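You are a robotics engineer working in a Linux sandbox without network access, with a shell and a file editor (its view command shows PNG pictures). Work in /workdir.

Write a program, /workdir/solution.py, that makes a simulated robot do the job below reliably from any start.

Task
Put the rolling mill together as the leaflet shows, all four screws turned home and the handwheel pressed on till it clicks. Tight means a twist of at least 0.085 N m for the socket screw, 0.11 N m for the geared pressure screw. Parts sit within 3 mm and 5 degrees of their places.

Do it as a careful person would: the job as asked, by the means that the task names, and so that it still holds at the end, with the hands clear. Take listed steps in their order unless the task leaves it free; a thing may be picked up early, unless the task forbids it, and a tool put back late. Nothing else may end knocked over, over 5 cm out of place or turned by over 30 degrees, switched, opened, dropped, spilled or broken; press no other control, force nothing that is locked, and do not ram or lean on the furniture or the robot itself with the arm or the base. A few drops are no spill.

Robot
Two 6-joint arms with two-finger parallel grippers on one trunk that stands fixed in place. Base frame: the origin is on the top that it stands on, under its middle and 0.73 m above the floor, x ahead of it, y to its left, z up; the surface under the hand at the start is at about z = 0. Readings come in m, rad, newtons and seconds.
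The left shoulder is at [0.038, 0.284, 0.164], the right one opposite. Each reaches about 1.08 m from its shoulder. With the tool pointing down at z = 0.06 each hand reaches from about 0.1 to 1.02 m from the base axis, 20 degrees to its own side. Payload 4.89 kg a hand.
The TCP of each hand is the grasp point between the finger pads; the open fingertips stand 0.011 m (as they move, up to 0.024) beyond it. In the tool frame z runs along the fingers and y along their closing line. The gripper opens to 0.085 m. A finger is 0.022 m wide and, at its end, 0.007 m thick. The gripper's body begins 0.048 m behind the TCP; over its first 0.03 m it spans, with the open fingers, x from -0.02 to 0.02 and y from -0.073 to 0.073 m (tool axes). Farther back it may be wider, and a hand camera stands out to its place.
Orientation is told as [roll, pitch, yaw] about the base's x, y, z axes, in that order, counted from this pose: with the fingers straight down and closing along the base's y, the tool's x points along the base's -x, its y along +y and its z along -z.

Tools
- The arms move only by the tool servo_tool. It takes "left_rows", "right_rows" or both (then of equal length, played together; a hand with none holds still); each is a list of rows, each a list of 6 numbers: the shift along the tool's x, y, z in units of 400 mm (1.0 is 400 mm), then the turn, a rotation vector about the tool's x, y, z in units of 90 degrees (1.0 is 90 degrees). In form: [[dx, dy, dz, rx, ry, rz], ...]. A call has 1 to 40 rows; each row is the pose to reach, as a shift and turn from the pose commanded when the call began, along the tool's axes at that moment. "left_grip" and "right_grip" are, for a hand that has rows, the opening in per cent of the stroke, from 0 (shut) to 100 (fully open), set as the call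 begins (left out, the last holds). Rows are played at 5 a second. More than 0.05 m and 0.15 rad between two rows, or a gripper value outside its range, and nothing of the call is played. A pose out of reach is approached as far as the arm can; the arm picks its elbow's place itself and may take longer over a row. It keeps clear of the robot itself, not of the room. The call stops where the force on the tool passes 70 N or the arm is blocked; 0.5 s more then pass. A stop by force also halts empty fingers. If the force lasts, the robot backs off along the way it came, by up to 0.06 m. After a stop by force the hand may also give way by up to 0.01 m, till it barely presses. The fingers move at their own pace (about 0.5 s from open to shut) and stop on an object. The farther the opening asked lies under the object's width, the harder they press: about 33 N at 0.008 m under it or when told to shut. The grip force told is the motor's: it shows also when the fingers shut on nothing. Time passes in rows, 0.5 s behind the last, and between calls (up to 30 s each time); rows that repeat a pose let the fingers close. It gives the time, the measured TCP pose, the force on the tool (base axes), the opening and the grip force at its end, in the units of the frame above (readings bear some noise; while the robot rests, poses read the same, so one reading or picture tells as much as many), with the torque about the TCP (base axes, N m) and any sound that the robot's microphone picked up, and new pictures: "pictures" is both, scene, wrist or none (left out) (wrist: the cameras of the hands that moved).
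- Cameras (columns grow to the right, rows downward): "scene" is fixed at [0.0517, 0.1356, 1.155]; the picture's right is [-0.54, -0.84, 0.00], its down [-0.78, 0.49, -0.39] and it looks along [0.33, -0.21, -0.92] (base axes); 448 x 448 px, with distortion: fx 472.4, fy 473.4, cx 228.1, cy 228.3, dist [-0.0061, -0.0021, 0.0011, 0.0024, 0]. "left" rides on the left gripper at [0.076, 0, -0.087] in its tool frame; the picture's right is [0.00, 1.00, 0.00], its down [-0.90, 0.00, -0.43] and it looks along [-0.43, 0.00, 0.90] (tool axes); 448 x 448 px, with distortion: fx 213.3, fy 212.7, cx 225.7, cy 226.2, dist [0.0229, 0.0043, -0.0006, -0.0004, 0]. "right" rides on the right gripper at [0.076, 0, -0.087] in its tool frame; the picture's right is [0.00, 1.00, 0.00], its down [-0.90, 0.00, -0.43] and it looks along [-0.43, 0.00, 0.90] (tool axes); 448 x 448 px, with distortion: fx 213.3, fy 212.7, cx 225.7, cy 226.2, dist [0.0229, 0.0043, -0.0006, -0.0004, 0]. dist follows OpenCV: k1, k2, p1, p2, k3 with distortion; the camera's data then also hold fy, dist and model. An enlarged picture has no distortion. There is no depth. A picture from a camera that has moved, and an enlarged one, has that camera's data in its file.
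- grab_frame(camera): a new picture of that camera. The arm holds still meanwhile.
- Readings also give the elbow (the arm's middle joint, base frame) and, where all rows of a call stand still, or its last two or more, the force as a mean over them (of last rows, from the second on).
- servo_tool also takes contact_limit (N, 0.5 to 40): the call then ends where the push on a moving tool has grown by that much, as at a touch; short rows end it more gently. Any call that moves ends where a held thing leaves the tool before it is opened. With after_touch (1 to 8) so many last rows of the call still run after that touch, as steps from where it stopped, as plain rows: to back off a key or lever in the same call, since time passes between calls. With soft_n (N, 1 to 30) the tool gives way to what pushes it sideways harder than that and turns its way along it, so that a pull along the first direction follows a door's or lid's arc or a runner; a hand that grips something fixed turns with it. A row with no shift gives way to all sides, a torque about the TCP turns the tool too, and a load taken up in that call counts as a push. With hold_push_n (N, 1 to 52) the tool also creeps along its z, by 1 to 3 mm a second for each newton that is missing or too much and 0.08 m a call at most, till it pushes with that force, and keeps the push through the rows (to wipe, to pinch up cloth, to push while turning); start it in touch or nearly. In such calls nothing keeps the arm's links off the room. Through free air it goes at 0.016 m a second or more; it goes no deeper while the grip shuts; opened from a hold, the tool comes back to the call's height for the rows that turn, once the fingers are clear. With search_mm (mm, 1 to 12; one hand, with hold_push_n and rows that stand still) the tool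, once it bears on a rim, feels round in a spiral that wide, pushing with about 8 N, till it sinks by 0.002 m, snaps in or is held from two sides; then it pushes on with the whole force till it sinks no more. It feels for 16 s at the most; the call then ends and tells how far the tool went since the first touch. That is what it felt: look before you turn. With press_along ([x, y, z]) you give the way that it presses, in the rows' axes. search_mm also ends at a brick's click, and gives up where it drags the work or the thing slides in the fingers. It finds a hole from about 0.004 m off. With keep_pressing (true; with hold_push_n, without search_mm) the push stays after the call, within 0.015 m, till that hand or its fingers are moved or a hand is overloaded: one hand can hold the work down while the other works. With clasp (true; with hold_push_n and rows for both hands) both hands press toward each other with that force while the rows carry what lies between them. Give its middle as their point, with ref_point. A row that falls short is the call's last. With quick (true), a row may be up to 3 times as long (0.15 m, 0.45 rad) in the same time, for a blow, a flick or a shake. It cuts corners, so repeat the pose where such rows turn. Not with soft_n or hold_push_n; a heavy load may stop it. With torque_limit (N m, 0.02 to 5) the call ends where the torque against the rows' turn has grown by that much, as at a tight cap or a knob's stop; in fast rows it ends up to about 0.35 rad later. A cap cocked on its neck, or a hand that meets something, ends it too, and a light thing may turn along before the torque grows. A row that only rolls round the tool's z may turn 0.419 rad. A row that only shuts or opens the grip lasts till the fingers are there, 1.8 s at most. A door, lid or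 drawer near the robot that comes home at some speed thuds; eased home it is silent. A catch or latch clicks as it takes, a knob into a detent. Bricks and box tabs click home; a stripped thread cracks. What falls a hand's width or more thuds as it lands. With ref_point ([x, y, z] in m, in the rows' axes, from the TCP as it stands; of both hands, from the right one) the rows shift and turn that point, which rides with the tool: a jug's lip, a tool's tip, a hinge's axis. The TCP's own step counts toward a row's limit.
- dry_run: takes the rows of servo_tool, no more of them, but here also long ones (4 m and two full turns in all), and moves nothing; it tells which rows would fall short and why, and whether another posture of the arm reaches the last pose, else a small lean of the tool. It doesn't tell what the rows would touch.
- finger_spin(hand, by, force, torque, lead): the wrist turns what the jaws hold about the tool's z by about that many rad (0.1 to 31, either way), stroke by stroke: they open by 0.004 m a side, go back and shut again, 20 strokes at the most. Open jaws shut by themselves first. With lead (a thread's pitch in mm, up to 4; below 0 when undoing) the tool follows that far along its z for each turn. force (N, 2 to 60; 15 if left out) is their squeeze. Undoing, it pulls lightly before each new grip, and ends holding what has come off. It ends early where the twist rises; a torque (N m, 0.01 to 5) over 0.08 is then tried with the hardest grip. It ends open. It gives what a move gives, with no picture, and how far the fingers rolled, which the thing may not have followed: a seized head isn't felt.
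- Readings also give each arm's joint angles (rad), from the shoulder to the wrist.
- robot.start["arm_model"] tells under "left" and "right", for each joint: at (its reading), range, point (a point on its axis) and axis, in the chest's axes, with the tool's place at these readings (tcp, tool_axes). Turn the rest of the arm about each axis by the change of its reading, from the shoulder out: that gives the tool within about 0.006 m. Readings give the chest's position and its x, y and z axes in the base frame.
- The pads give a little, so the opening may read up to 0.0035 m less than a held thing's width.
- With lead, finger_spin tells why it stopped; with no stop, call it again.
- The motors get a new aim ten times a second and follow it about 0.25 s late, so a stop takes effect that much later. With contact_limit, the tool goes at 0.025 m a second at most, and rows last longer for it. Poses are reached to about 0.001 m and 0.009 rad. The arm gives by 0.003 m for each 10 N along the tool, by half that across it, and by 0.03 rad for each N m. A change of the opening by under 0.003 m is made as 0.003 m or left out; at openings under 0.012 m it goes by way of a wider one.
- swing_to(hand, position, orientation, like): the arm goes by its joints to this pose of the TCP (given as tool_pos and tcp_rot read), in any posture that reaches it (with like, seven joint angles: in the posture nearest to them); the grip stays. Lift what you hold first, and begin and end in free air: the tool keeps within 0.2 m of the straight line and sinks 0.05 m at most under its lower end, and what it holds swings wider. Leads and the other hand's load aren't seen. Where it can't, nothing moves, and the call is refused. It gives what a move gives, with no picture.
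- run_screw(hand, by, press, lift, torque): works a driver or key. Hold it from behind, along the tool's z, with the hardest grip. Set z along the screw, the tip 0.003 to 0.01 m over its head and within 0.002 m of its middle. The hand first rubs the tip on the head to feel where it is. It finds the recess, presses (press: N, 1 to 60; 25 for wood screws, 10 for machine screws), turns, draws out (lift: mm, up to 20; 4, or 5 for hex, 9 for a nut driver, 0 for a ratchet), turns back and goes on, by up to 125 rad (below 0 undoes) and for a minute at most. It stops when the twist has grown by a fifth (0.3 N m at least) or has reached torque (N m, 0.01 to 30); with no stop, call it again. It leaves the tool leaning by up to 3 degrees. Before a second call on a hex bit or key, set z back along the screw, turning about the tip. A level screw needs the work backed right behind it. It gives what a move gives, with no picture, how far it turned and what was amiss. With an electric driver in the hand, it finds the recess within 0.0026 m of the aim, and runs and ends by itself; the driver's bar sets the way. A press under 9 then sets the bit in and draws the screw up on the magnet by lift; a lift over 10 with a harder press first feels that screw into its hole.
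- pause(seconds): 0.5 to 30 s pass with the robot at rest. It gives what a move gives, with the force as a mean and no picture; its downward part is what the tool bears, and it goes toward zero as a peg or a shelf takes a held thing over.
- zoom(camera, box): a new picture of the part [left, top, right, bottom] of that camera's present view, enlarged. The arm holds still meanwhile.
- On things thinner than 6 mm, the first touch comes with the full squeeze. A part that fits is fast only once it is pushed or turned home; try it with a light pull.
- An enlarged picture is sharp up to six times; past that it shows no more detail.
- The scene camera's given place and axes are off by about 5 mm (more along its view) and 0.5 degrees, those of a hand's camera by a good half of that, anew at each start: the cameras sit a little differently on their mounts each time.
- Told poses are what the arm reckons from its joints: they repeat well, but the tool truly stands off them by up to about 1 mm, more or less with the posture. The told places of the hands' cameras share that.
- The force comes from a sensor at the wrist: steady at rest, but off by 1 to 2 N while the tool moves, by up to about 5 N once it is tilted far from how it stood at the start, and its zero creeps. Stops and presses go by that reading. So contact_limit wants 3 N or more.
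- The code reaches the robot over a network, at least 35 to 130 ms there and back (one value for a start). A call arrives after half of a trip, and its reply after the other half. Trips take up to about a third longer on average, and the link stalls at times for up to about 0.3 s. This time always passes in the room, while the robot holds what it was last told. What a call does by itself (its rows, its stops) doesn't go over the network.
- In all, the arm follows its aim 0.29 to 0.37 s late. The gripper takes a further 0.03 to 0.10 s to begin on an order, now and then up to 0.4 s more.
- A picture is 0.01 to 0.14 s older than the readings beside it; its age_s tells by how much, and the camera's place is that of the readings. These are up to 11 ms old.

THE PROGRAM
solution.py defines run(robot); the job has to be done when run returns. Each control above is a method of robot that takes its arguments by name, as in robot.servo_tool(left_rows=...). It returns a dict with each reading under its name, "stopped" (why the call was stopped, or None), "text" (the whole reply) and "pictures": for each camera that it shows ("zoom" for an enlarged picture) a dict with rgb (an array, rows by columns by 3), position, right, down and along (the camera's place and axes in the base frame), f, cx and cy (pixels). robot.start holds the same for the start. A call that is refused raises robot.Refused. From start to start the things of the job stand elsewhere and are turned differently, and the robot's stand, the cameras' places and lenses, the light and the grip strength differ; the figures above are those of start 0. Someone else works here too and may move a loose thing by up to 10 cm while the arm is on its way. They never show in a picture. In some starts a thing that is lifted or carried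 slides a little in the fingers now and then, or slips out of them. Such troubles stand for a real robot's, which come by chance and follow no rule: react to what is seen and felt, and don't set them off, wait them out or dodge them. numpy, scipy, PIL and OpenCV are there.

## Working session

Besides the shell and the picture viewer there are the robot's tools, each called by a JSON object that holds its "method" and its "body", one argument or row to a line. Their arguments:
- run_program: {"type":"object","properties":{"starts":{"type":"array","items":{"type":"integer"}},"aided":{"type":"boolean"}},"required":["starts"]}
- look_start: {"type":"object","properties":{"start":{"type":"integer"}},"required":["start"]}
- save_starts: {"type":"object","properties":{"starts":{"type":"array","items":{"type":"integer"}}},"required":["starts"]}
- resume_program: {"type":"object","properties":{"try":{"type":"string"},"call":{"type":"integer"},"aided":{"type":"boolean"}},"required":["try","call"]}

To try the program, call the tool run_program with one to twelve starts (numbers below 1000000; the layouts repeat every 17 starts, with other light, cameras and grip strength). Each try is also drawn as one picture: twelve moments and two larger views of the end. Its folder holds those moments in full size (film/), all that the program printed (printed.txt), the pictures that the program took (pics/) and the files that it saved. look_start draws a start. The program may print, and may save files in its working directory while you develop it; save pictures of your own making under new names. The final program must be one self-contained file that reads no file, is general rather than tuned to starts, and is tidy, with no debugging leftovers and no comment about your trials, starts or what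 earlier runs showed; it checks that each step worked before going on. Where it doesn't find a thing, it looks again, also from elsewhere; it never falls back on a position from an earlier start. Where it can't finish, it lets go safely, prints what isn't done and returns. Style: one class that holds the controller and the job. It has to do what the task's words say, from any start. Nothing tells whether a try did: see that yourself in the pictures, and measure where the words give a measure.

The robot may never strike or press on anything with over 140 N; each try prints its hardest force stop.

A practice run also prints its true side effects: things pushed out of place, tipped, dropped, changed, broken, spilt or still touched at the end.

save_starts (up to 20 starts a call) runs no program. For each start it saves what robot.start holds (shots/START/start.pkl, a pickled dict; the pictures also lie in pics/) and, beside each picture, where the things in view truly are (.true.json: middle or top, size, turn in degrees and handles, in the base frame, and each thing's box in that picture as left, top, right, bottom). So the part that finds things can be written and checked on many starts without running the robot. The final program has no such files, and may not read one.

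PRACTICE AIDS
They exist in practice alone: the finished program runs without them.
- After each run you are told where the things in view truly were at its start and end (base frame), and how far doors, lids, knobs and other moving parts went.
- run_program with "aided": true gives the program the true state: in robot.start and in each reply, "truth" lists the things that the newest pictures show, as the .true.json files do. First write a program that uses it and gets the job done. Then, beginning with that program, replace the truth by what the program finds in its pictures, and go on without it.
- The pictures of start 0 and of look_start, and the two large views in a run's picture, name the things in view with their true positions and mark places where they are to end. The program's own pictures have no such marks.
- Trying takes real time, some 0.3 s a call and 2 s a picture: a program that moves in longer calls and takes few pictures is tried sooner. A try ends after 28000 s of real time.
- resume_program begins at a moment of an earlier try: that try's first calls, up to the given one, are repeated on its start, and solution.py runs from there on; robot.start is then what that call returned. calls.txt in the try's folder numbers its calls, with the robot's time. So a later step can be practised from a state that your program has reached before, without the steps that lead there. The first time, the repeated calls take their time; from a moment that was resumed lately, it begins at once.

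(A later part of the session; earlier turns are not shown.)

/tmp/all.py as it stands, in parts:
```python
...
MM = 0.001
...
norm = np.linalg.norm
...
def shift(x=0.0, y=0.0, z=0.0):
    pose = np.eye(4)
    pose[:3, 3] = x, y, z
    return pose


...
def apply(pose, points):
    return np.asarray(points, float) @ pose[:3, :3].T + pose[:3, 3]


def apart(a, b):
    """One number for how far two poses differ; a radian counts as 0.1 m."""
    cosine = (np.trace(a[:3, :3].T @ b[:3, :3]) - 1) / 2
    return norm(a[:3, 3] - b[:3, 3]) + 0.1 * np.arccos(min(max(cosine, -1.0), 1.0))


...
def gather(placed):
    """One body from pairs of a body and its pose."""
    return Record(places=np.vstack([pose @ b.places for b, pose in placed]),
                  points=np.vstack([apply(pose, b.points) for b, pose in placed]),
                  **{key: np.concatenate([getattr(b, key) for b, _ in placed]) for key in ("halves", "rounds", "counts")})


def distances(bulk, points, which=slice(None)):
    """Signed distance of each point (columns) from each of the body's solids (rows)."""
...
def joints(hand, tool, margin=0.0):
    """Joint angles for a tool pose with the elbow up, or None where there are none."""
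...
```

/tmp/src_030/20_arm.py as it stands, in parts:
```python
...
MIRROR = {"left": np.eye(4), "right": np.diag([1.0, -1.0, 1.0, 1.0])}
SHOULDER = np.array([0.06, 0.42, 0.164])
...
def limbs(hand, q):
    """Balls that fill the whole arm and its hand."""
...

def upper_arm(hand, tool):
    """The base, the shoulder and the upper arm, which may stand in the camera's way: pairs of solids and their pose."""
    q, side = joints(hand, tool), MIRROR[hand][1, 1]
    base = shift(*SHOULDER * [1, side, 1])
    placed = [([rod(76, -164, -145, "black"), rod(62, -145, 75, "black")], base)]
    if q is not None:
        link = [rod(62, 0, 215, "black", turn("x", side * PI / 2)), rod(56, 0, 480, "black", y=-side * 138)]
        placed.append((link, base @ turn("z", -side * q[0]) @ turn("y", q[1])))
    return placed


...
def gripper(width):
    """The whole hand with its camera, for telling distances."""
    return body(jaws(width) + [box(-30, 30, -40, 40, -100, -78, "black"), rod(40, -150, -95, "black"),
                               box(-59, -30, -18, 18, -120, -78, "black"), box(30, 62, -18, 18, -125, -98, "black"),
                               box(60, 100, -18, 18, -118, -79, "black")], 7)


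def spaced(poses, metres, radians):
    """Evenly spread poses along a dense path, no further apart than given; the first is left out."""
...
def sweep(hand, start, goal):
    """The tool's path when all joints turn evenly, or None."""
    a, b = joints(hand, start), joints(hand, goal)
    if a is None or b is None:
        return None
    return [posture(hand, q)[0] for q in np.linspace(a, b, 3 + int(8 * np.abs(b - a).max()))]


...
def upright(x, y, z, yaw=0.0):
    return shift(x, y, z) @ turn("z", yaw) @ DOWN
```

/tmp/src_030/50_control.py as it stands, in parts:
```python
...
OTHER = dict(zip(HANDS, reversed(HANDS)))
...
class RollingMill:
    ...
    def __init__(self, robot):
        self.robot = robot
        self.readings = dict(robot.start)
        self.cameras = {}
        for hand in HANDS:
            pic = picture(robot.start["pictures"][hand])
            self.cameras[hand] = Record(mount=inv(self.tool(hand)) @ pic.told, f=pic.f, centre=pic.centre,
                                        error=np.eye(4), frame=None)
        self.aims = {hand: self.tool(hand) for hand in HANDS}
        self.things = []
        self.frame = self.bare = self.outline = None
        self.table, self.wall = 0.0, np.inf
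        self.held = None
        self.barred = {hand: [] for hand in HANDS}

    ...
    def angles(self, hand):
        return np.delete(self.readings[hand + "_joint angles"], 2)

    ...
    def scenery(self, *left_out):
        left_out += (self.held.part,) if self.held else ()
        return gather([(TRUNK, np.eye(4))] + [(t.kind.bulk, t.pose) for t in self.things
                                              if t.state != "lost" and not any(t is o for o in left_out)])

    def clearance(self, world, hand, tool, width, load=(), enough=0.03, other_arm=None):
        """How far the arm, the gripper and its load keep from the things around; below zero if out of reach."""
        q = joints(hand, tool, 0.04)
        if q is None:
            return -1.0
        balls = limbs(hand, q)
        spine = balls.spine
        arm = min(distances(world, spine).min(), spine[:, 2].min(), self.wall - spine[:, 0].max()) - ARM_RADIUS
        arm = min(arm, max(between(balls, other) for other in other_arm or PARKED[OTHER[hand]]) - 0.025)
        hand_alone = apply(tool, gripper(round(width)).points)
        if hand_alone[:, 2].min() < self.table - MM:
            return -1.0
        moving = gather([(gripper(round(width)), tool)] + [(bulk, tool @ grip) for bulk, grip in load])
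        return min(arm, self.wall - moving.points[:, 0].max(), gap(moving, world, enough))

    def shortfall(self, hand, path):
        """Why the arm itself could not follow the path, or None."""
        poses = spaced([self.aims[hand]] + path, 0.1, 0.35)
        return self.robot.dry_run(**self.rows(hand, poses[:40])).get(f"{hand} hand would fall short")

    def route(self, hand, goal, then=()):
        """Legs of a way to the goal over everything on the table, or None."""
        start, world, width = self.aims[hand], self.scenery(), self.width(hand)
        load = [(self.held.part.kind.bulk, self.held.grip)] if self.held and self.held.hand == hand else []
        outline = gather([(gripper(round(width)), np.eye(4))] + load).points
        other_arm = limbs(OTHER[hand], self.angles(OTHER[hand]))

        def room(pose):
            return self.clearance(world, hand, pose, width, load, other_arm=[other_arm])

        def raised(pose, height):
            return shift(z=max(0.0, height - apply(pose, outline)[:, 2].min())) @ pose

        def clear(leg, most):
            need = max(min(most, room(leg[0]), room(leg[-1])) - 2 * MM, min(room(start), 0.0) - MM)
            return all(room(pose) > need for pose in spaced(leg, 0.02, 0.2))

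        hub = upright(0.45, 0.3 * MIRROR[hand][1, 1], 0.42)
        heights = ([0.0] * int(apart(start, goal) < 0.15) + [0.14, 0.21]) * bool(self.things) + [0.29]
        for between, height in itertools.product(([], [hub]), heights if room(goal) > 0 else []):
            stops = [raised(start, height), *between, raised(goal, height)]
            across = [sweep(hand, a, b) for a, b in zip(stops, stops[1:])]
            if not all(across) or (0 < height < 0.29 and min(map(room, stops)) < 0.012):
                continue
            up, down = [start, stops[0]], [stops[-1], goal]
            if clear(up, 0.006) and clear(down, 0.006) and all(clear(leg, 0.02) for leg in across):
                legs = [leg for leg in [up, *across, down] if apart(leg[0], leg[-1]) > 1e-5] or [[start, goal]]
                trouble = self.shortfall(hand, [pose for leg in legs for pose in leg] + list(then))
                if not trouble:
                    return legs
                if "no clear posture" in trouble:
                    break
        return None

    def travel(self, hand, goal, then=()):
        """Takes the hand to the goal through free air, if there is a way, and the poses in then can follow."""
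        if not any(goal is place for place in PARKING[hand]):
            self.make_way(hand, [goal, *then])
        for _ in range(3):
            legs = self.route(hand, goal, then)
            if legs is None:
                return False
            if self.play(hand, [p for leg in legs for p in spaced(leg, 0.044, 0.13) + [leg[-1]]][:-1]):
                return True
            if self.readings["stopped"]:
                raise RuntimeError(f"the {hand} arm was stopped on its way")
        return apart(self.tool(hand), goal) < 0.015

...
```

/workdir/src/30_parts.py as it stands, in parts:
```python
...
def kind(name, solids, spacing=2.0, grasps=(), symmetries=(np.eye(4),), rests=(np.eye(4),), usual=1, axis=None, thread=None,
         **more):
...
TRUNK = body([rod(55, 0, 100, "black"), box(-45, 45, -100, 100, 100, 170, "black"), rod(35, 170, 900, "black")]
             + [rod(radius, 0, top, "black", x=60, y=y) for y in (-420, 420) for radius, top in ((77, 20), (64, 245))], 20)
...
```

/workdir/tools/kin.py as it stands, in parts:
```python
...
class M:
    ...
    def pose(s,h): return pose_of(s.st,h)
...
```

```bash
cd /workdir && cat src/75_drive.py src/80_job.py foot/full.py tools/dev.py lg.sh; ls tools
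```

```text
    # ------------------------------------------------------------ turning screws

    def stroke_range(self, hand, tool, width, screw):
        """The pose that begins the longest clear turn of the hand about the tool's z, and how long that is."""
        world, step, best = self.scenery(screw), 0.2, (0.0, None)
        poses = [tool @ turn("z", k * step) for k in range(64)]
        wrists = [joints(hand, pose, 0.25) for pose in poses]
        clear = [q is not None and self.clearance(world, hand, pose, width, enough=0.002) > 0.8 * MM
                 for pose, q in zip(poses[:32], wrists)]
        for first in range(32):
            last = first
            while clear[first] and last - first < 25 and clear[(last + 1) % 32] and wrists[last + 1] is not None \
                    and abs(wrists[last + 1][5] - wrists[last][5]) < 2 * step:
                last += 1
            best = max(best, ((last - first) * step, poses[first]), key=lambda b: b[0])
        return best[1], best[0]

    def roll(self, hand, angle, step, start=None, **options):
        """Turns the hand about the tool's z; tells whether it got through without a stop."""
        count, start = int(abs(angle) / step) + 1, self.aims[hand] if start is None else start
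        return self.play(hand, [start @ turn("z", angle * k / count) for k in range(count + 1)], **options)

    def height_over_seat(self, hand, part):
        """How many mm short of its seat a picture shows the part, and how well it shows it at all."""
        self.set_frame(self.cameras[hand].frame)
        pic = self.snap(hand, middle(part), max(0.05, part.kind.radius + 0.01))
        self.set_frame(self.match(self.frame, [pic], [0.001, 0.001, 0.001, 0, 0, 0], (6, 3))[0])
        way, pic = self.way_in(part.kind), self.portrait(hand, part, 0.008)
        along = inv(part.pose)[:3, :3] @ way
        starts = [shift(*along * d * MM) @ spin for d in (0, 4, 9) for spin in phases(part.kind)]
        sigma = 0.0004 + 0.003 * np.abs(way)
        pose, score = self.match(part, [pic], [*sigma, 0.01, 0.01, 0.03], (12, 6, 3), starts=starts)
        return (apply(pose, part.kind.centre) - middle(part)) @ way / MM, score

    def drive(self, part):
        """Turns a screw that stands in its hole home with the fingers, stroke by stroke."""
        thread = part.kind.thread
        opening = thread.width + 6

        def over(height):
            point = apply(self.frame.pose @ part.seat, [0, 0, (thread.tips + fingertip(thread.width) + height) * MM])
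            return upright(*point)

        ranges = {hand: self.stroke_range(hand, over(0), opening, part) for hand in HANDS}
        hand = part.hand = max(HANDS, key=lambda h: ranges[h][1] + 1.5 * (h == part.hand))
        begin, span = ranges[hand]
        if span < 1:
            raise RuntimeError(f"no room to turn the {part.kind.name}")
        if self.cameras[hand].frame is None:
            self.calibrate(hand)
        turned = inv(over(0)) @ begin
        self.fingers(hand, opening)
        if not self.travel(hand, over(35) @ turned, [begin]):
            raise RuntimeError(f"no way to the {part.kind.name}")
        self.height_over_seat(hand, part)
        if not self.glide(hand, over(0) @ turned, 5):
            self.glide(hand, over(35) @ turned)
            raise RuntimeError(f"the fingers don't get round the {part.kind.name}")
        rolled, angle, binds, tight = 0.0, 0.0, False, False
        while not tight and rolled < 2 * PI * (thread.start + 5) / thread.pitch:
            self.roll(hand, -angle, 0.4, over(0 if binds else 1.2) @ turned @ turn("z", angle))
            slack = self.readings[hand + "_torque"][2]
            self.fingers(hand, 0)
            if abs(self.width(hand) - thread.width) > 3:
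                rolled = np.inf
            elif binds:
                tight, binds = self.tighten(hand, slack + thread.twist), False
            else:
                binds = not self.roll(hand, span, 0.4, over(0) @ turned, torque_limit=0.1) \
                    or self.readings[hand + "_torque"][2] > slack + 0.06
            angle = (heading(begin) - heading(self.aims[hand]) + 0.5) % (2 * PI) - 0.5
            rolled += max(angle, 1.0)
            self.fingers(hand, opening)
        self.glide(hand, shift(z=0.045) @ self.aims[hand])
        return tight

    def tighten(self, hand, twist_needed):
        """Turns a screw that has begun to bind slowly on; tells whether it then held against the twist twice running."""
        held = 0
        for _ in range(5):
            stopped = not self.roll(hand, 0.24, 0.05, torque_limit=0.35)
            held = held + 1 if stopped or self.readings[hand + "_torque"][2] > twist_needed else 0
            if held == 2:
                return True
        return False

    def press_wheel(self, wheel):
        """Pushes the handwheel's hub along its shaft with the fingertips, one on either side of the shaft."""
        world, way = self.scenery(wheel), self.way_in(wheel.kind)
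        for hand, lean, roll in itertools.product((wheel.hand, *HANDS), (0.8, 0.6, 0.45), (PI / 2, -PI / 2)):
            tool = self.frame.pose @ turn("x", lean) @ turn("z", roll) @ DOWN
            upper_edge = tool[:3, :3] @ [11 * np.sign(tool[2, 0]), 0, fingertip(14)]
            tool[:3, 3] = wheel.pose[:3, 3] + (6 * way - upper_edge) * MM
            start = shift(*way * 0.03) @ tool
            if min(self.clearance(world, hand, shift(*way * d) @ tool, 14) for d in (0.007, 0.03)) > 3 * MM:
                if self.cameras[hand].frame is None:
                    self.calibrate(hand)
                self.fingers(hand, 14)
                if self.travel(hand, start, [tool]):
                    self.glide(hand, shift(*-way * 0.003) @ tool, 4)
                    self.glide(hand, shift(*-way * 0.014) @ tool, 38, 0.001)
                    self.glide(hand, start)
                    wheel.hand = hand
                    return
        raise RuntimeError("no way to press the wheel")

    # ------------------------------------------------------------ the job

    def fetch(self, name, seat):
        """Takes a part of this kind in a grasp that can bring it to the seat, by way of a free place if need be."""
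        for part in self.named(name, "lost"):
            self.search(part)
        if not self.named(name, "loose"):
            raise RuntimeError(f"no {name} was found")
        plans = [(self.plan(part, seat), part) for part in self.named(name, "loose")]
        part = min(plans, key=lambda plan: plan[0].cost if plan[0] else 99)[1]
        for _ in range(3):
            chosen = self.take(part, lambda hands: self.plan(part, seat, hands) or self.detour(part, seat, hands))
            if chosen is None:
                break
            if chosen.put is None:
                return part, chosen
            self.put_down(chosen.hand, chosen.put.tool)
        raise RuntimeError(f"the fingers find no hold on the {name}")

    def mount(self, name, seat):
        """Brings a part of this kind to the seat and lets go of it there."""
        part, chosen = self.fetch(name, seat)
        hand = part.hand = chosen.hand
        self.insert(part, seat, chosen)
        self.let_go(hand)
        part.state = "mounted"
        self.set_frame(self.frame.pose)
        away = -self.aims[hand][:3, 2] if name == "wheel" else Z
        self.glide(hand, shift(*away * 0.03) @ self.aims[hand], 10)
        self.glide(hand, shift(*away * 0.04) @ self.aims[hand])
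        return part

    def fasten(self, part):
        """Makes sure that a part sits on its seat, turning or pressing it home where it has to be."""
        name, hand = part.kind.name, part.hand
        self.height_over_seat(hand, part)
        if part.kind.thread:
            self.drive(part)
            self.height_over_seat(part.hand, part)
        elif name == "wheel":
            self.press_wheel(part)
            self.height_over_seat(part.hand, part)
        elif name == "bridge":
            self.things = [t for t in self.things if t is not part]
            self.frame.kind = KINDS["bridged frame"]

    def recover(self, seat):
        """After a mishap: sets down what is held and lifts the hands clear."""
        for hand in HANDS:
            self.aims[hand] = self.tool(hand)
            if self.tool(hand)[2, 3] < 0.25:
                self.glide(hand, shift(z=0.03) @ self.aims[hand], 15)
        if self.held:
            held = self.held
            pick = self.way_station(held.part, seat, [Record(hand=held.hand, grasp=held.grasp, cost=4.0)])
            if pick:
                self.put_down(held.hand, pick.put.tool)

    def step(self, name, seat):
        """One step of the leaflet, tried again after a mishap."""
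        part = trouble = None
        self.barred = {hand: [] for hand in HANDS}
        for _ in range(5):
            try:
                if trouble:
                    self.recover(seat)
                if part is None or part.state != "mounted":
                    part = self.mount(name, seat)
                return self.fasten(part)
            except (RuntimeError, self.robot.Refused) as error:
                trouble = error
                self.report(trouble)
        raise RuntimeError(str(trouble))

    def report(self, trouble):
        print("trying again:", trouble)

    def withdraw(self):
        for hand in HANDS:
            self.travel(hand, min(PARKING[hand], key=lambda place: apart(self.tool(hand), place)))


def run(robot):
    import sys, traceback, json
    sys.path.insert(0, '/workdir/tools')
    import dev
    cfg = json.load(open('/workdir/tools/cfg.json'))
    m = dev.attach(globals())(robot, cfg.get('ck'))
    k = 0
    try:
        if not cfg.get('ck'):
            m.survey(); m.next = 0; m.checkpoint('0')
        for k in range(m.next, cfg.get('last', 16)):
            m.log('STEP', k, LEAFLET_ORDER[k][0])
            m.step(*LEAFLET_ORDER[k]); m.next = k + 1; m.checkpoint(str(k + 1))
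        m.withdraw(); m.log('DONE'); print('done', getattr(m, 'troubles', 0))
    except Exception as e:
        traceback.print_exc(file=m.logf); print('failed', k, str(e)[:80])
"""development harness: logging, checkpoints, truth. Not part of the final program."""
import os,sys,pickle,time,json,traceback
import numpy as np, cv2
from PIL import Image
np.set_printoptions(precision=2,suppress=True,linewidth=200)
def attach(G):
    Base=G['RollingMill']; KINDS=G['KINDS']; untwist=G['untwist']; inv=np.linalg.inv; Record=G['Record']
    U=np.array([1000]*3+[180/np.pi]*3)
    def f6(P): return np.array2string(untwist(P)*U,precision=2,separator=' ')
    G['f6']=f6
    class Counted:
        truth=None
        def __init__(s,r,n=0): s._r=r; s.n=n; s.start=r.start; s.Refused=r.Refused
        def __getattr__(s,k):
            f=getattr(s._r,k)
            def g(**kw):
                s.n+=1; s.last=f(**kw)
                if s.last.get('truth'): s.truth=s.last['truth']
                return s.last
            return g
    class Pk(pickle.Pickler):
        def persistent_id(s,o):
            for k,v in KINDS.items():
                if o is v: return k
            if type(o) is Record and hasattr(o,'looks'): return ('pic',{k:v for k,v in vars(o).items() if k in('pose','f','centre','camera','hand')})
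    class Up(pickle.Unpickler):
        def persistent_load(s,k): return KINDS[k] if isinstance(k,str) else Record(**k[1])
    class Dev(Base):
        verbose=True; nv=0
        def __init__(s,robot,resume=None):
            s.logf=open('log.txt','w',buffering=1); s.t0=time.time(); os.makedirs('v',exist_ok=True)
            if resume:
                s.__dict__.update(Up(open(resume,'rb')).load()); s.robot=Counted(robot,s.ncall); s.readings.update(robot.start)
            else: super().__init__(Counted(robot))
        def log(s,*a): print(f"[{s.robot.n} t{s.readings['t']:.0f} r{time.time()-s.t0:.0f}]",*a,file=s.logf)
        def checkpoint(s,name):
            s.ncall=s.robot.n
            d={k:v for k,v in s.__dict__.items() if k not in('robot','logf','t0')}
            d['readings']={k:v for k,v in s.readings.items() if k!='pictures'}
            Pk(open(f'ck_{name}.pkl','wb')).dump(d); s.log('CHECKPOINT',name)
        def call(s,control,**kw):
            r=super().call(control,**kw)
            h=kw.get('hand') or ('left' if 'left_rows' in kw else 'right')
            if control!='servo_tool' or r['stopped'] or 'hold_push_n' in kw or 'sound' in r['text'] or h+'_grip' in kw:
                extra={k:v for k,v in r.items() if not k.startswith(('left','right','chest')) and k not in('text','pictures','t','truth') and not k.startswith(('stopped in','hardest','stops so')) and v}
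                if 'as much as was asked' in str(r['stopped']): extra['stopped']='touch'
                s.log(' call',control,h,{k:v for k,v in kw.items() if 'rows' not in k and k!='hand'},'w%.1f'%s.width(h),'F',np.array(r[h+'_ft_force']),'T',np.array(r[h+'_torque']),extra)
            return r
        def glide(s,hand,goal,limit=None,stride=0.02):
            d=np.linalg.norm(s.tool(hand)[:3,3]-goal[:3,3])*1000
            ok=super().glide(hand,goal,limit,stride)
            if s.verbose: s.log(' glide %.1f'%d,limit,ok,'err',f6(inv(goal)@s.tool(hand)),'F',np.array(s.readings[hand+'_ft_force']))
            return ok
        def shortfall(s,hand,path):
            r=super().shortfall(hand,path)
            if r: s.log('  dry',hand,str(r)[:130])
            return r
        def travel(s,hand,goal,then=()):
            ok=super().travel(hand,goal,then)
            if s.verbose or not ok: s.log(' travel',hand,goal[:3,3]*1000,ok,'err',f6(inv(goal)@s.tool(hand)) if ok else '')
            return ok
        def draw(s,thing,pose,pics,tag):
            ims=[]
            for pic in pics:
                if pic.free is not None: continue
                im=pic.rgb.copy(); sh=thing.kind.shape; i=G['showing'](sh,pose,pic)
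                for x,y in G['project'](pic,G['apply'](pose,sh.points[i])): cv2.circle(im,(int(x*16),int(y*16)),14,(255,0,255),-1,cv2.LINE_AA,4)
                cv2.putText(im,f'{s.robot.n} {thing.kind.name} {tag}',(4,16),0,0.55,(255,255,0),1,cv2.LINE_AA); ims.append(im)
            s.nv+=1
            for k,im in enumerate(ims): Image.fromarray(im).save(f'v/{s.robot.n:04d}_{s.nv:03d}{"abcdefghij"[k%10]}.jpg',quality=90)
        def match(s,thing,pics,sigma,reaches=(12,6,3),axes=np.eye(3),starts=(np.eye(4),)):
            pose,score=super().match(thing,pics,sigma,reaches,axes,starts)
            A=np.eye(4); A[:3,:3]=axes; A[:3,3]=G['middle'](thing)
            s.log(' match',thing.kind.name,len(pics),'score %.2f'%score,'at',G['apply'](pose,thing.kind.centre)*1000,'moved',f6(inv(A)@pose@inv(thing.pose)@A))
            s.draw(thing,pose,pics,'%.2f'%score)
            return pose,score
        def calibrate(s,hand):
            v,s.verbose=s.verbose,False
            pics=super().calibrate(hand); s.verbose=v
            s.log('calib',hand,len(pics),f6(s.cameras[hand].error),'frame',f6(s.frame.pose),np.array([G['agreement'](s.frame.kind.shape,s.frame.pose,[p]) for p in pics]))
            return pics
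        def grip(s,part,c):
            s.log('grip',part.kind.name,c.hand,'cost %.2f'%c.cost,'open',c.opening,'tool z',c.tool[:3,2],'at',c.tool[:3,3]*1000)
            return super().grip(part,c)
        def insert(s,part,seat,c):
            super().insert(part,seat,c); s.log('inserted',part.kind.name)
        def report(s,e):
            s.log('TROUBLE',e); s.troubles=getattr(s,'troubles',0)+1
            if not isinstance(e,RuntimeError): traceback.print_exc(file=s.logf)
        def height_over_seat(s,hand,part):
            r=super().height_over_seat(hand,part); s.log('height',part.kind.name,np.array(r),s.true_near(part)); return r
        def prepare(s,pics):
            pickle.dump([{k:v for k,v in vars(p).items() if k in('rgb','told','pose','f','centre','covers','free','camera','hand','own')} for p in pics],open(f'pics_{s.robot.n}.pkl','wb'))
            return super().prepare(pics)
        def find(s,kd,pics,c,*a):
            f=super().find(kd,pics,c,*a); s.log('find',kd.name,[(round(float(t.score),2),*(G['middle'](t)*1000).round().astype(int).tolist()) for t in f[:c+1]]); return f
        def true_near(s,thing):
            c=G['middle'](thing); L=[(np.linalg.norm(np.array(t.get('middle',t.get('centre',[9,9,9])))-c),t) for t in s.robot.truth or [] if thing.kind.name.split()[-1] in t['name']]
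            if not L: return ''
            d,t=min(L,key=lambda x:x[0]); return 'true off %s'%((np.array(t.get('middle',t.get('centre')))-c)*1000)
        def dump(s,tag,part,pics):
            name=lambda k: k.name if k.name!='clutter' else tuple(2000*k.bulk.halves[0,:2])
            pickle.dump(dict(pics=[{k:v for k,v in vars(p).items() if k in('rgb','told','pose','f','centre','covers','free','hand','own')}|dict(covers=[]) for p in pics],
                part=[t is part for t in s.things].index(True),things=[(name(t.kind),t.pose,t.state) for t in s.things],table=s.table,shade=getattr(s,'shade',None),
                frames={h:c.frame for h,c in s.cameras.items()},truth=s.robot.truth),open(f'{tag}_{s.robot.n:04d}.pkl','wb'))
        def examine(s,hand,part,pics):
            s.dump('ex',part,pics); r=super().examine(hand,part,pics); s.log('examined',part.kind.name,r,G['middle'](part)*1000,s.true_near(part)); return r
        def put_down(s,hand,tool):
            s.log('put down',tool[:3,3]*1000,'z',tool[:3,2]); return super().put_down(hand,tool)
        def roll(s,hand,angle,step,start=None,**o):
            a=G['heading'](s.tool(hand)); r=super().roll(hand,angle,step,start,**o)
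            if angle>0: s.log(' roll %.2f'%angle,o,r,'went %.2f'%((a-G['heading'](s.tool(hand)))%6.283),'F',np.array(s.readings[hand+'_ft_force']),'Tz %.3f'%s.readings[hand+'_torque'][2])
            return r
    return Dev
def start0(m,G):
    at,turn,K,Record=G['at'],G['turn'],G['KINDS'],G['Record']; d=np.radians
    def add(n,x,y,z,yaw,state='loose',post=np.eye(4)):
        t=Record(kind=K[n],pose=at(x,y,z)@turn('z',yaw)@post,state=state); m.things.append(t); return t
    m.wall=0.73; m.frame=add('frame',378,-80,0,0,'fixed'); add('rest',313.5,156,0,0.05,'fixed'); add('board',462,-295.5,0,0.017,'fixed'); add('key',464,-438,0,0.017,'fixed')
    add('leaflet',542,-117.5,0,0,'fixed'); add('leaflet',560,560,0,0,'fixed')
    for n,x,y,a in (('bearing',157,-10,-71),('bearing',642,243,86),('saddle',504,103,-78),('saddle',551,254,110),('block',248,7,166),('block',476,-30,-135)): add(n,x,y,0,d(a+90))
    add('long roller',277.5,154,31,0.05); add('short roller',349.5,158,31,0.05); add('guard',456,237,0,1.807); add('bridge',196,-94,0,1.324)
    add('geared screw',310,-74,0,0); add('geared screw',491,-154,0,0)
    add('tee',397,-439,6,d(-169+90)); add('socket screw',216,-162.5,3,d(-60),post=turn('y',1.47)); add('socket screw',384.5,-336,9,d(69.6),post=turn('y',1.47))
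    add('wheel',462,-295.5,53,0.017)
    return add
#!/bin/bash
# condensed log of the newest run (or $1)
R=${1:-$(ls -d /workdir/runs/* | tail -1)}; grep -v -e "travel.*True" -e "glide.*None True" -e "glide.* 10 True" -e "glide.* 6 True" -e "_grip': [1-9]" -e "'stopped': 'touch'" -e CHECKPOINT $R/log.txt | cut -c1-${2:-200}
__pycache__
base0.py
cfg.json
crop.py
det.py
det2.sh
dettest.py
dev.py
exload.py
kin.py
meas.py
mock.py
mock2.sh
mont.py
off.py
plan2.sh
plantest.py
showlog.py
surv.py
why.py
```

```bash
cd /workdir && cat tools/off.py tools/exload.py tools/mock.py tools/mock2.sh tools/plantest.py tools/plan2.sh tools/why.py; ls runs | tail -30; ls runs/030*/ | head -60; nproc; free -g
```

```text
import sys,os,pickle,time
sys.path.insert(0,'/workdir/tools'); os.makedirs('/tmp/off',exist_ok=True)
import glob
open('/tmp/all.py','w').write(''.join(open(f).read() for f in sorted(glob.glob('/workdir/src/[0-9]*.py'))))
exec(compile(open('/tmp/all.py').read(),'/tmp/all.py','exec'))
import dev
from dev import Image
class Fake:
    Refused=ValueError
    def __init__(s,k=0): s.start=pickle.load(open(f'/workdir/shots/{k}/start.pkl','rb'))
    def dry_run(s,**kw): return {}
Dev=dev.attach(globals())
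def new(k=0,resume=None):
    os.chdir('/tmp/off'); return Dev(Fake(k),resume)
exec(open('/workdir/tools/off.py').read())
def load(f):
    d=pickle.load(open(f,'rb')); m=RollingMill(Fake(0))
    for n,p,st in d['things']: m.add(clutter(*n) if isinstance(n,tuple) else KINDS[n],p,st)
    m.frame=[t for t in m.things if 'frame' in t.kind.name][0]; m.table=d['table']; m.shade=d['shade']
    for h,p in d['frames'].items(): m.cameras[h].frame=p
    pics=[]
    for q in d['pics']:
        p=Record(**q); p.tones=cv2.GaussianBlur(np.log(p.rgb.astype(np.float32)+25.0),(0,0),0.7); pics.append(p)
    return m,m.things[d['part']],pics,d
_n=__name__; __name__='x'; exec(open('/workdir/tools/plantest.py').read())
import traceback
class Kin(Fake):
    def __init__(s,k):
        super().__init__(k); s.pose={h:PARKING[h][0] for h in HANDS}; s.w={h:85.0 for h in HANDS}; s.thing=0; s.t=0; s.strokes=0
    def reply(s,stopped=None):
        r=dict(stopped=stopped,text='',t=s.t)
        for h in HANDS:
            r[h+'_tool_pos']=s.pose[h][:3,3]; r[h+'_tcp_rot']=Rotation.from_matrix((s.pose[h]@DOWN)[:3,:3]).as_euler('xyz'); r[h+'_width']=s.w[h]*MM; r[h+'_ft_force']=[0,0,0]; r[h+'_torque']=[0,0,0]; q=joints(h,s.pose[h]); r[h+'_joint angles']=np.insert(q,2,0)
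        return r
    def servo_tool(s,**kw):
        stop=None
        for h in HANDS:
            if h+'_rows' in kw:
                R=np.array([[0]*6]+kw[h+'_rows'])*ROW_UNITS; assert len(R)<=41; s.t+=0.2*len(R)+0.5
                for a,b in zip(R,R[1:]):
                    d=untwist(inv(twist(a))@twist(b)); assert norm(d[:3])<0.0501 and (norm(d[3:])<0.1501 or (norm(d[:5])<1e-4 and abs(d[5])<0.419)),d
                s.pose[h]=s.pose[h]@twist(R[-1])
                if h+'_grip' in kw: s.w[h]=kw[h+'_grip']*0.85 or s.thing
        if 'torque_limit' in kw:
            s.strokes+=1; stop='torque' if s.strokes>2 else None
        return s.reply(stop)
    def zoom(s,camera,box):
        P=s.pose[camera]@s.mount[camera]
        return dict(pictures=dict(zoom=dict(rgb=np.zeros((448,448,3),np.uint8),position=P[:3,3],right=P[:3,0],down=P[:3,1],along=P[:3,2],f=500.,cx=224.,cy=224.)))
class M(Dev):
    def match(s,thing,pics,*a,**k): s.cover(thing,pics); return thing.pose,0.7
    def calibrate(s,hand): s.cameras[hand].frame=s.frame.pose
    def grip(s,part,c): s.robot._r.thing=c.grasp.width; s.tags+=c.hand[0]+'*'*bool(c.put); return super().grip(part,c)
    def drive(s,part): s.robot._r.thing=part.kind.thread.width; s.robot._r.strokes=0; return super().drive(part)
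    def report(s,e): s.tags+=f'<{e}>'; raise KeyError
for k in map(int,sys.argv[1:]):
    m0,T=scene(k); os.makedirs(f'/tmp/off/{k}',exist_ok=True); os.chdir(f'/tmp/off/{k}'); r=Kin(k); m=M(r); r.mount={h:m.cameras[h].mount for h in HANDS}
    m.readings.update(r.reply()); m.aims=dict(r.pose); out=[]; t0=time.time()
    for a in('things','frame','wall','bare','outline'): setattr(m,a,getattr(m0,a))
    for name,seat in LEAFLET_ORDER:
        m.tags=''; m.log('STEP',name)
        try: m.step(name,seat)
        except KeyError:
            p=m.held.part if m.held else (m.named(name,'loose') or [None])[0]; m.held=None
            if p: m.tags+=str((middle(p)*1000).round().astype(int).tolist()); p.state,p.seat='mounted',seat; m.set_frame(m.frame.pose)
        out.append(name[:3]+':'+m.tags)
    m.withdraw(); print(k,'%.0fs'%(time.time()-t0),'t%.0f'%r.t,' '.join(out),flush=True)
export OMP_NUM_THREADS=1 OPENBLAS_NUM_THREADS=1 OPENCV_FOR_THREADS_NUM=1; A=(); B=(); i=0
for k in "$@"; do if ((i++%2)); then B+=($k); else A+=($k); fi; done
python /workdir/tools/mock.py ${A[@]} > /tmp/o1 2>&1 & python /workdir/tools/mock.py ${B[@]} > /tmp/o2 2>&1; wait; cat /tmp/o1 /tmp/o2 | sort -n -s
exec(open('/workdir/tools/det.py').read())
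def scene(k):
    L,wall,bare,outline=pickle.load(open(f'/tmp/st{k}.pkl','rb')); T=pickle.load(open(f'/tmp/sv{k}.pkl','rb'))[1]
    m=RollingMill(Fake(k)); m.wall,m.bare,m.outline=wall,bare,outline
    for n,p,st in L:
        if isinstance(n,tuple): m.add(clutter(*n),p,st); continue
        if n in NEEDED and nearest(T,n,p)[0]>0.02: continue
        m.add(KINDS[n],p,st)
    for t in T:
        n=NAMES.get(t['name'])
        if n in NEEDED and all(norm(middle(o)-t['centre'])>0.02 for o in m.named(n)):
            m.add(KINDS[n],shift(*t['centre'])@turn('z',np.radians(t['yaw']+90))@shift(*-KINDS[n].centre),'loose')
    m.frame=m.named('frame')[0]
    for h in HANDS: m.aims[h]=PARKING[h][0]
    m.cameras['right'].frame=m.frame.pose
    return m,T
if __name__=='__main__':
  for k in map(int,sys.argv[1:]):
    m,T=scene(k); out=[]; t0=time.time()
    for name,seat in LEAFLET_ORDER:
        plans=[(m.plan(p,seat),p) for p in m.named(name,'loose')]
        c,part=min(plans,key=lambda p:p[0].cost if p[0] else 99); tag=''
        if c is None:
            c=m.detour(part,seat); tag='*'
        out.append(name[:3]+tag+(f'{c.hand[0]}{c.cost:.1f}' if c else f' NONE{(middle(part)*1000).round().astype(int).tolist()}'))
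        if c: m.cameras[c.hand].frame=m.frame.pose
        part.state,part.seat='mounted',seat; m.set_frame(m.frame.pose)
    print(k,'%.0fs'%(time.time()-t0),' '.join(out),flush=True)
export OMP_NUM_THREADS=1 OPENBLAS_NUM_THREADS=1 OPENCV_FOR_THREADS_NUM=1; A=(); B=(); i=0
for k in "$@"; do if ((i++%2)); then B+=($k); else A+=($k); fi; done
python /workdir/tools/plantest.py ${A[@]} > /tmp/o1 2>&1 & python /workdir/tools/plantest.py ${B[@]} > /tmp/o2 2>&1; wait; cat /tmp/o1 /tmp/o2 | sort -n -s
__name__='x'; exec(open('/workdir/tools/plantest.py').read())
import collections
def limit(m,part,hand,tool,w):
    q=joints(hand,tool,0.04)
    if q is None: return -1,'ik'
    sp=posture(hand,q)[1]; mv=gather([(gripper(round(w)),tool)]); R=[(m.wall-sp[:,0].max()-ARM_RADIUS,'arm-wall'),(sp[:,2].min()-ARM_RADIUS,'arm-table'),(m.wall-mv.points[:,0].max(),'wall'),(mv.points[:,2].min()+.001,'table')]
    for n,b in [('trunk',TRUNK)]+[(t.kind.name,gather([(t.kind.bulk,t.pose)])) for t in m.things if t is not part]:
        R+=[(distances(b,sp).min()-ARM_RADIUS,'arm-'+n),(gap(mv,b,0.01),n)]
    return min(R)
for a in sys.argv[1:]:
    k,n,x,y=a.split(':'); m,T=scene(int(k)); part=min((t for t in m.things if t.kind.name.startswith(n)),key=lambda t:norm(middle(t)[:2]*1000-[float(x),float(y)]))
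    for name,seat in LEAFLET_ORDER:
        if name==part.kind.name: 
            o=[t for t in m.named(name,'loose') if t is not part]
            if o: o[0].state,o[0].seat='mounted',seat
            break
        p=m.named(name,'loose')[0]; p.state,p.seat='mounted',seat
    m.set_frame(m.frame.pose); R=[]; pose=levelled(part.kind,part.pose)
    for h in HANDS:
        for g in part.kind.grasps:
            for s in part.kind.symmetries:
                tool=pose@s@g.pose
                if tool[2,2]<-0.3 and joints(h,tool,0.1) is not None and apply(tool, gripper(g.width).points)[:, 2].min() > 0.9 * MM:
                    if len(R)>1500: break
                    r=min(limit(m,part,h,tool@shift(z=-d),g.width+7) for d in (0,0.04,0.1)); R.append((round(r[0]*1000,1),r[1],h[0],tool[:3,2].round(2).tolist(),g.width))
    print(a,len(R),'yaw %.0f'%np.degrees(heading(part.pose)),collections.Counter(r[1] for r in R).most_common(4)); 
    for r in sorted(R,reverse=True)[:3]: print('   ',r)
023_start9
024_start17
024_start22
024_start25
024_start27
025_start17
025_start25
025_start27
026_start27
027_start18
027_start19
027_start20
027_start21
027_start23
027_start24
027_start26
027_start28
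028_start18
028_start19
028_start20
028_start21
028_start23
028_start24
028_start26
028_start28
029_start25
030_start17
030_start19
030_start21
030_start24
runs/030_start17/:
calls.txt
dry.pkl
film
film.png
log.txt
pics
printed.txt
solution.py
v

runs/030_start19/:
calls.txt
ck_1.pkl
ex_0086.pkl
ex_0117.pkl
ex_0142.pkl
ex_0161.pkl
ex_0179.pkl
ex_0198.pkl
ex_0216.pkl
ex_0234.pkl
ex_0253.pkl
ex_0271.pkl
ex_0289.pkl
ex_0308.pkl
ex_0326.pkl
ex_0344.pkl
ex_0363.pkl
film
film.png
log.txt
pics
pics_110.pkl
pics_60.pkl
printed.txt
solution.py
v

runs/030_start21/:
calls.txt
ck_1.pkl
ck_16.pkl
ck_2.pkl
ck_3.pkl
ex_0082.pkl
ex_0109.pkl
ex_0135.pkl
ex_0184.pkl
film
film.png
log.txt
pics
pics_60.pkl
printed.txt
solution.py
v

runs/030_start24/:
calls.txt
2
               total        used        free      shared  buff/cache   available
Mem:               3           0           3           0           0           3
Swap:              0           0           0
```

```bash
cd /workdir && grep -h -i "sound" runs/*/log.txt runs/*/printed.txt 2>/dev/null | cut -c1-260 | sort | uniq | head -8; ls runs/*/ex_*.pkl | wc -l; grep -h "examined" runs/030_start2[14]/log.txt | cut -c1-160; grep -h -A3 "finger_spin" runs/017*/log.txt | cut -c1-330 | head -12
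```

```text
27
[82 t90 r210] examined bearing True [466.19 148.48  10.53] true off [-0.19  0.52 -1.53]
[109 t128 r268] examined bearing True [570.74 -57.13  10.53] true off [ 0.26  1.13 -1.53]
[135 t162 r319] examined long roller True [305.89 -37.25  31.37] true off [ 0.11  0.25 -0.37]
[184 t230 r422] examined wheel True [ 481.54 -487.71   53.18] true off [-0.54  7.71 -0.18]
[147 t158 r382] examined bridge True [ 473.6  -149.83   29.2 ] true off [ 0.4   0.83 -0.2 ]
[173 t198 r452] examined geared screw True [ 344.88 -282.9    26.83] true off [1.12 0.9  0.17]
[250 t347 r693] examined tee True [ 390.64 -458.53   26.83] true off [1.36 0.53 0.17]
[279 t388 r750] examined geared screw True [  78.47 -164.63   20.83] true off [1.53 0.63 0.17]
[298 t424 r794] examined geared screw True [198.66  19.07  20.83] true off [1.34 0.93 0.17]
[317 t455 r838] examined geared screw True [198.31  18.85  20.83] true off [1.69 1.15 0.17]
[336 t486 r881] examined geared screw True [199.72  18.5   20.83] true off [1.28 1.5  0.17]
[355 t516 r917] examined geared screw True [199.05  19.05  20.83] true off [0.95 0.95 0.17]
```

```bash
cd /workdir && cp -r src /tmp/src_031 && python - <<'EOF'
import re
def sub(f,a,b,c=1):
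    s=open(f).read(); assert s.count(a)>=1,(f,a); open(f,'w').write(s.replace(a,b) if c==0 else s.replace(a,b,c))
sub('src/20_arm.py','''def upper_arm(hand, tool):''','''def own_room(hand, balls, points):
    """How much nearer the wrist and these points of the gripper may come to their own arm."""
    off, foot = cdist(balls.centres, points).min(1), points[points[:, 2] < 0.12, :2] - (MIRROR[hand][:3, :3] @ SHOULDER)[:2]
    return min(off[:4].min() - 0.085, off[4:15].min() - 0.072, off[19:32].min() - 0.058,
               cdist(balls.centres[:4], balls.spine[13:]).min() - 0.145, norm(foot, axis=1).min(initial=1.0) - 0.09)


def upper_arm(hand, tool):''')
sub('src/50_control.py','''        hand_alone = apply(tool, gripper(round(width)).points)
        if hand_alone[:, 2].min() < self.table - MM:
            return -1.0
''','''        hand_alone = apply(tool, gripper(round(width)).points)
        if hand_alone[:, 2].min() < self.table - MM:
            return -1.0
        arm = min(arm, 3 * own_room(hand, balls, hand_alone[::3]), 3 * (distances(TRUNK, balls.centres[4:15], slice(3)).min() - 0.035))
''')
s=open('src/50_control.py').read()
a=s.index('    def route(self'); b=s.index('    def travel(self')
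s=s[:a]+'''    def route(self, hand, goal, then=()):
        """Legs of a way to the goal over everything on the table, or None."""
        start, world, width = self.aims[hand], self.scenery(), self.width(hand)
        load = [(self.held.part.kind.bulk, self.held.grip)] if self.held and self.held.hand == hand else []
        outline = gather([(gripper(round(width)), np.eye(4))] + load).points
        other_arm = limbs(OTHER[hand], self.angles(OTHER[hand]))

        def room(pose):
            return self.clearance(world, hand, pose, width, load, other_arm=[other_arm])

        def clear(leg, most):
            need = max(min(most, room(leg[0]), room(leg[-1])) - 2 * MM, min(room(start), 0.0) - MM)
            return all(room(pose) > need for pose in spaced(leg, 0.02, 0.2))

        def exits(pose, height):
            """Clear ways up to the height: straight, slanting away from the shoulder, or back along the fingers first."""
            outward = (pose[:3, 3] - apply(MIRROR[hand], SHOULDER)) * [1, 1, 0]
            for back, out in ((0, 0), (0, 0.1), (0.06, 0), (0, 0.18), (0, -0.1))[:5 if height else 1]:
                first = pose @ shift(z=-back)
                top = shift(*out * outward / norm(outward) + Z * max(0.0, height - apply(first, outline)[:, 2].min())) @ first
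                if room(top) > (0.012 if 0 < height < 0.29 else -0.005) and clear([pose, first, top], 0.006):
                    yield [[pose, first], [first, top]]

        hub = upright(0.45, 0.3 * MIRROR[hand][1, 1], 0.42)
        heights = ([0.0] * int(apart(start, goal) < 0.15) + [0.14, 0.21]) * bool(self.things) + [0.29]
        for choice, via, height in itertools.product(range(3), ([], [hub]), heights if room(goal) > 0 else []):
            up, down = (list(itertools.islice(exits(pose, height), choice + 1)) for pose in (start, goal))
            if not up or not down or max(len(up), len(down)) <= choice:
                continue
            stops = [up[-1][-1][-1], *via, down[-1][-1][-1]]
            across = [sweep(hand, a, b) for a, b in zip(stops, stops[1:])]
            if all(across) and all(clear(leg, 0.02) for leg in across):
                legs = up[-1] + across + [leg[::-1] for leg in down[-1][::-1]]
                legs = [leg for leg in legs if apart(leg[0], leg[-1]) > 1e-5] or [[start, goal]]
                trouble = self.shortfall(hand, [pose for leg in legs for pose in leg] + list(then))
                if not trouble:
                    return legs
                if "no clear posture" in trouble:
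                    break
        return None

'''+s[b:]
s=s.replace("error=np.eye(4), frame=None)","error=np.eye(4), frame=None, shade=None)")
open('src/50_control.py','w').write(s)
EOF
python - <<'EOF'
exec(open('/workdir/tools/off.py').read())
D=pickle.load(open('/workdir/runs/030_start17/dry.pkl','rb')); print(type(D),len(D),D[0] if isinstance(D,list) else D.keys())
EOF
```

```text
<class 'list'> 900 ([array([[-0.98, -0.19, -0.03,  0.45],
       [-0.19,  0.98,  0.11, -0.37],
       [ 0.01,  0.11, -0.99,  0.3 ],
       [ 0.  ,  0.  ,  0.  ,  1.  ]]), array([[-0.93, -0.37, -0.03,  0.44],
       [-0.37,  0.9 ,  0.22, -0.39],
       [-0.06,  0.21, -0.98,  0.26],
       [ 0.  ,  0.  ,  0.  ,  1.  ]]), array([[-0.84, -0.54, -0.  ,  0.43],
       [-0.51,  0.8 ,  0.33, -0.4 ],
       [-0.18,  0.28, -0.95,  0.22],
       [ 0.  ,  0.  ,  0.  ,  1.  ]]), array([[-0.73, -0.69,  0.06,  0.42],
       [-0.6 ,  0.67,  0.42, -0.41],
       [-0.33,  0.28, -0.9 ,  0.18],
       [ 0.  ,  0.  ,  0.  ,  1.  ]]), array([[-0.58, -0.81,  0.14,  0.41],
       [-0.66,  0.56,  0.5 , -0.42],
       [-0.48,  0.2 , -0.85,  0.15],
       [ 0.  ,  0.  ,  0.  ,  1.  ]]), array([[-0.4 , -0.89,  0.23,  0.4 ],
       [-0.69,  0.46,  0.56, -0.42],
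       [-0.6 ,  0.06, -0.8 ,  0.12],
       [ 0.  ,  0.  ,  0.  ,  1.  ]]), array([[-0.21, -0.91,  0.34,  0.39],
       [-0.71,  0.38,  0.59, -0.42],
       [-0.67, -0.12, -0.73,  0.1 ],
       [ 0.  ,  0.  ,  0.  ,  1.  ]]), array([[-0.03, -0.89,  0.46,  0.39],
       [-0.74,  0.33,  0.59, -0.42],
       [-0.67, -0.33, -0.67,  0.08],
       [ 0.  ,  0.  ,  0.  ,  1.  ]]), array([[ 0.13, -0.81,  0.57,  0.39],
       [-0.78,  0.27,  0.56, -0.42],
       [-0.61, -0.52, -0.6 ,  0.06],
       [ 0.  ,  0.  ,  0.  ,  1.  ]])], "row 9 (row 9: the arm would meet the robot's body; short by 0.005 m and 0.07 rad; no clear posture reaches the last pose from here; it does with the tool turned by [-0.209, 0.07, -0.14] rad about the base axes)")
```

```bash
cd /workdir && python - <<'EOF'
exec(open('/workdir/tools/off.py').read())
D=pickle.load(open('/workdir/runs/030_start17/dry.pkl','rb'))
import collections
C=collections.Counter(); t0=time.time()
for path,why in D:
    rs=[]
    for p in path:
        q=joints('right',p,0.0)
        if q is None: rs=None; break
        b=limbs('right',q); rs.append(min(own_room('right',b,apply(p,gripper(85).points)[::3]),distances(TRUNK,b.centres[4:15],slice(3)).min()-0.035))
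    if rs is None: C['ik',bool(why)]+=1; continue
    C[min(rs)>0,'body' if why and 'meet' in why else 'other' if why else 'ok']+=1
print(C,time.time()-t0)
EOF
```

```text
Counter({(np.True_, 'ok'): 548, (np.False_, 'body'): 199, (np.True_, 'body'): 88, (np.False_, 'ok'): 65}) 3.6803455352783203
```

```bash
cd /workdir && cat foot/mix.py | head -34; python - <<'EOF'
exec(open('/workdir/tools/off.py').read())
D=pickle.load(open('/workdir/runs/030_start17/dry.pkl','rb'))
import collections,re
C=collections.Counter(); n=0
for path,why in D:
    p=path[-1]; q=joints('right',p,0.0); b=limbs('right',q); r=min(own_room('right',b,apply(p,gripper(85).points)[::3]),distances(TRUNK,b.centres[4:15],slice(3)).min()-0.035)
    lab='ok' if not why else 'last' if 'no clear posture' in why else 'mid'
    C[bool(r>0),lab]+=1
    if r>0 and lab=='last' and n<12: n+=1; print('%.3f'%r,p[:3,3],p[:3,2],q,why[:90])
print(C)
EOF
```

```text
def run(robot):
    import sys, traceback, json, os, pickle
    sys.path.insert(0, '/workdir/tools')
    import dev
    m = dev.attach(globals())(robot)
    n = int(os.getcwd().split('start')[-1])
    try:
        if n == 17:
            rng = np.random.default_rng(1); out = []
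            m.travel('left', PARKING['left'][0]); m.travel('right', upright(0.45, -0.35, 0.35))
            while len(out) < 900:
                if rng.random() < 0.7: p = rng.uniform([0.08, -0.7, 0.03], [0.4, -0.15, 0.33])
                else: p = rng.uniform([0.08, -0.2, 0.03], [0.3, 0.25, 0.33])
                a = rng.uniform(0, 2 * PI)
                T = shift(*p) @ turn('z', a) @ turn('y', rng.uniform(0, 1.2)) @ turn('z', rng.uniform(0, 2 * PI)) @ DOWN
                q = joints('right', T, 0.04)
                if q is None or apply(T, gripper(60).points)[:, 2].min() < 0: continue
                b = limbs('right', q)
                own = (cdist(b.centres[:15], b.centres[32:]) - 0.105).min()
                trunk = min(distances(TRUNK, b.spine).min() - 0.047, distances(TRUNK, apply(T, gripper(60).points)).min())
                if not -0.03 < min(own, trunk) < 0.05: continue
                poses = spaced([m.aims['right']] + sweep('right', m.aims['right'], T), 0.06, 0.25)[:40]
                r = m.robot.dry_run(**m.rows('right', poses))
                out.append((poses, r.get('right hand would fall short')))
            pickle.dump(out, open('dry.pkl', 'wb')); print('dry', sum(bool(o[1]) for o in out)); return
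        m.survey()
        for k in ([0, 1, 2, 15] if n % 2 else [9, 12, 14, 13]):
            m.log('STEP', k, LEAFLET_ORDER[k][0])
            m.step(*LEAFLET_ORDER[k]); m.next = k + 1; m.checkpoint(str(k + 1))
        m.withdraw(); m.log('DONE'); print('done', getattr(m, 'troubles', 0))
    except Exception as e:
        traceback.print_exc(file=m.logf); print('failed', str(e)[:80])
0.004 [0.28 0.25 0.13] [ 0.91 -0.18 -0.37] [1.38 0.76 1.5  2.23 2.76 0.34] row 11, 12, 13 (row 11: the arm would meet the other arm; short by 0.059 m and 0.105 rad; 
0.004 [ 0.23 -0.57  0.26] [ 0.   -0.31 -0.95] [-1.2  -0.98  2.4   1.71  1.68 -2.87] row 7 (row 7: the arm would meet the robot's body; short by 0.013 m and 0.07 rad; no clear
0.026 [ 0.1  -0.03  0.16] [ 0.73  0.51 -0.46] [1.58 0.22 2.65 3.7  2.39 1.84] row 12 (row 12: the arm would meet the robot's body; short by 0.052 m and 0.192 rad; no cl
0.112 [0.11 0.19 0.15] [-0.11  0.14 -0.98] [1.21 0.29 1.79 2.18 1.42 1.84] row 13 (row 13: the arm would meet the other arm; short by 0.051 m and 0.035 rad; no clear
0.006 [ 0.2  -0.45  0.05] [-0.65 -0.06 -0.76] [-0.51 -0.2   2.59  1.76  1.95 -1.78] row 8 (row 8: the arm would meet the robot's body; short by 0.003 m and 0.017 rad; no clea
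0.003 [ 0.1  -0.64  0.11] [ 0.13  0.02 -0.99] [-2.16 -0.78  2.63  1.77  1.48 -1.46] row 10 (row 10: the arm would meet the robot's body; short by 0.008 m and 0.017 rad; no cl
0.046 [ 0.31 -0.42  0.32] [ 0.39  0.25 -0.89] [-1.33 -1.01  2.15  0.97  1.12  0.99] row 10 (row 10: the arm would meet the robot's body; short by 0.007 m and 0.209 rad; no cl
0.022 [0.1  0.23 0.2 ] [-0.36 -0.52 -0.77] [1.24 0.8  0.82 0.94 1.4  0.75] row 12, 13, 14 (row 12: the arm would meet the other arm; short by 0.028 m and 0.035 rad; 
0.060 [0.19 0.08 0.28] [ 0.4  -0.24 -0.88] [1.26 0.15 1.63 1.65 2.04 0.59] row 8, 9 (row 8: the arm would meet the other arm; short by 0.019 m and 0.035 rad; no clea
0.074 [0.16 0.23 0.17] [ 0.27 -0.26 -0.93] [ 1.34  0.56  1.29  1.65  1.9  -2.96] row 16, 17, 18 (row 16: the arm would meet the other arm; short by 0.026 m and 0.122 rad; 
0.033 [0.09 0.19 0.32] [ 0.52 -0.43 -0.74] [ 1.52  0.56  0.94  1.    2.15 -1.5 ] row 11, 12, 13, 14 (row 11: the arm would meet the other arm; short by 0.057 m and 0.209 r
0.106 [0.1  0.25 0.26] [-0.01  0.29 -0.96] [1.27 0.26 1.58 2.12 1.48 1.22] row 12, 13 (row 12: the arm would meet the other arm; short by 0.058 m and 0.035 rad; no c
Counter({(True, 'ok'): 548, (False, 'last'): 194, (True, 'last'): 78, (False, 'ok'): 65, (True, 'mid'): 11, (False, 'mid'): 4})
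```

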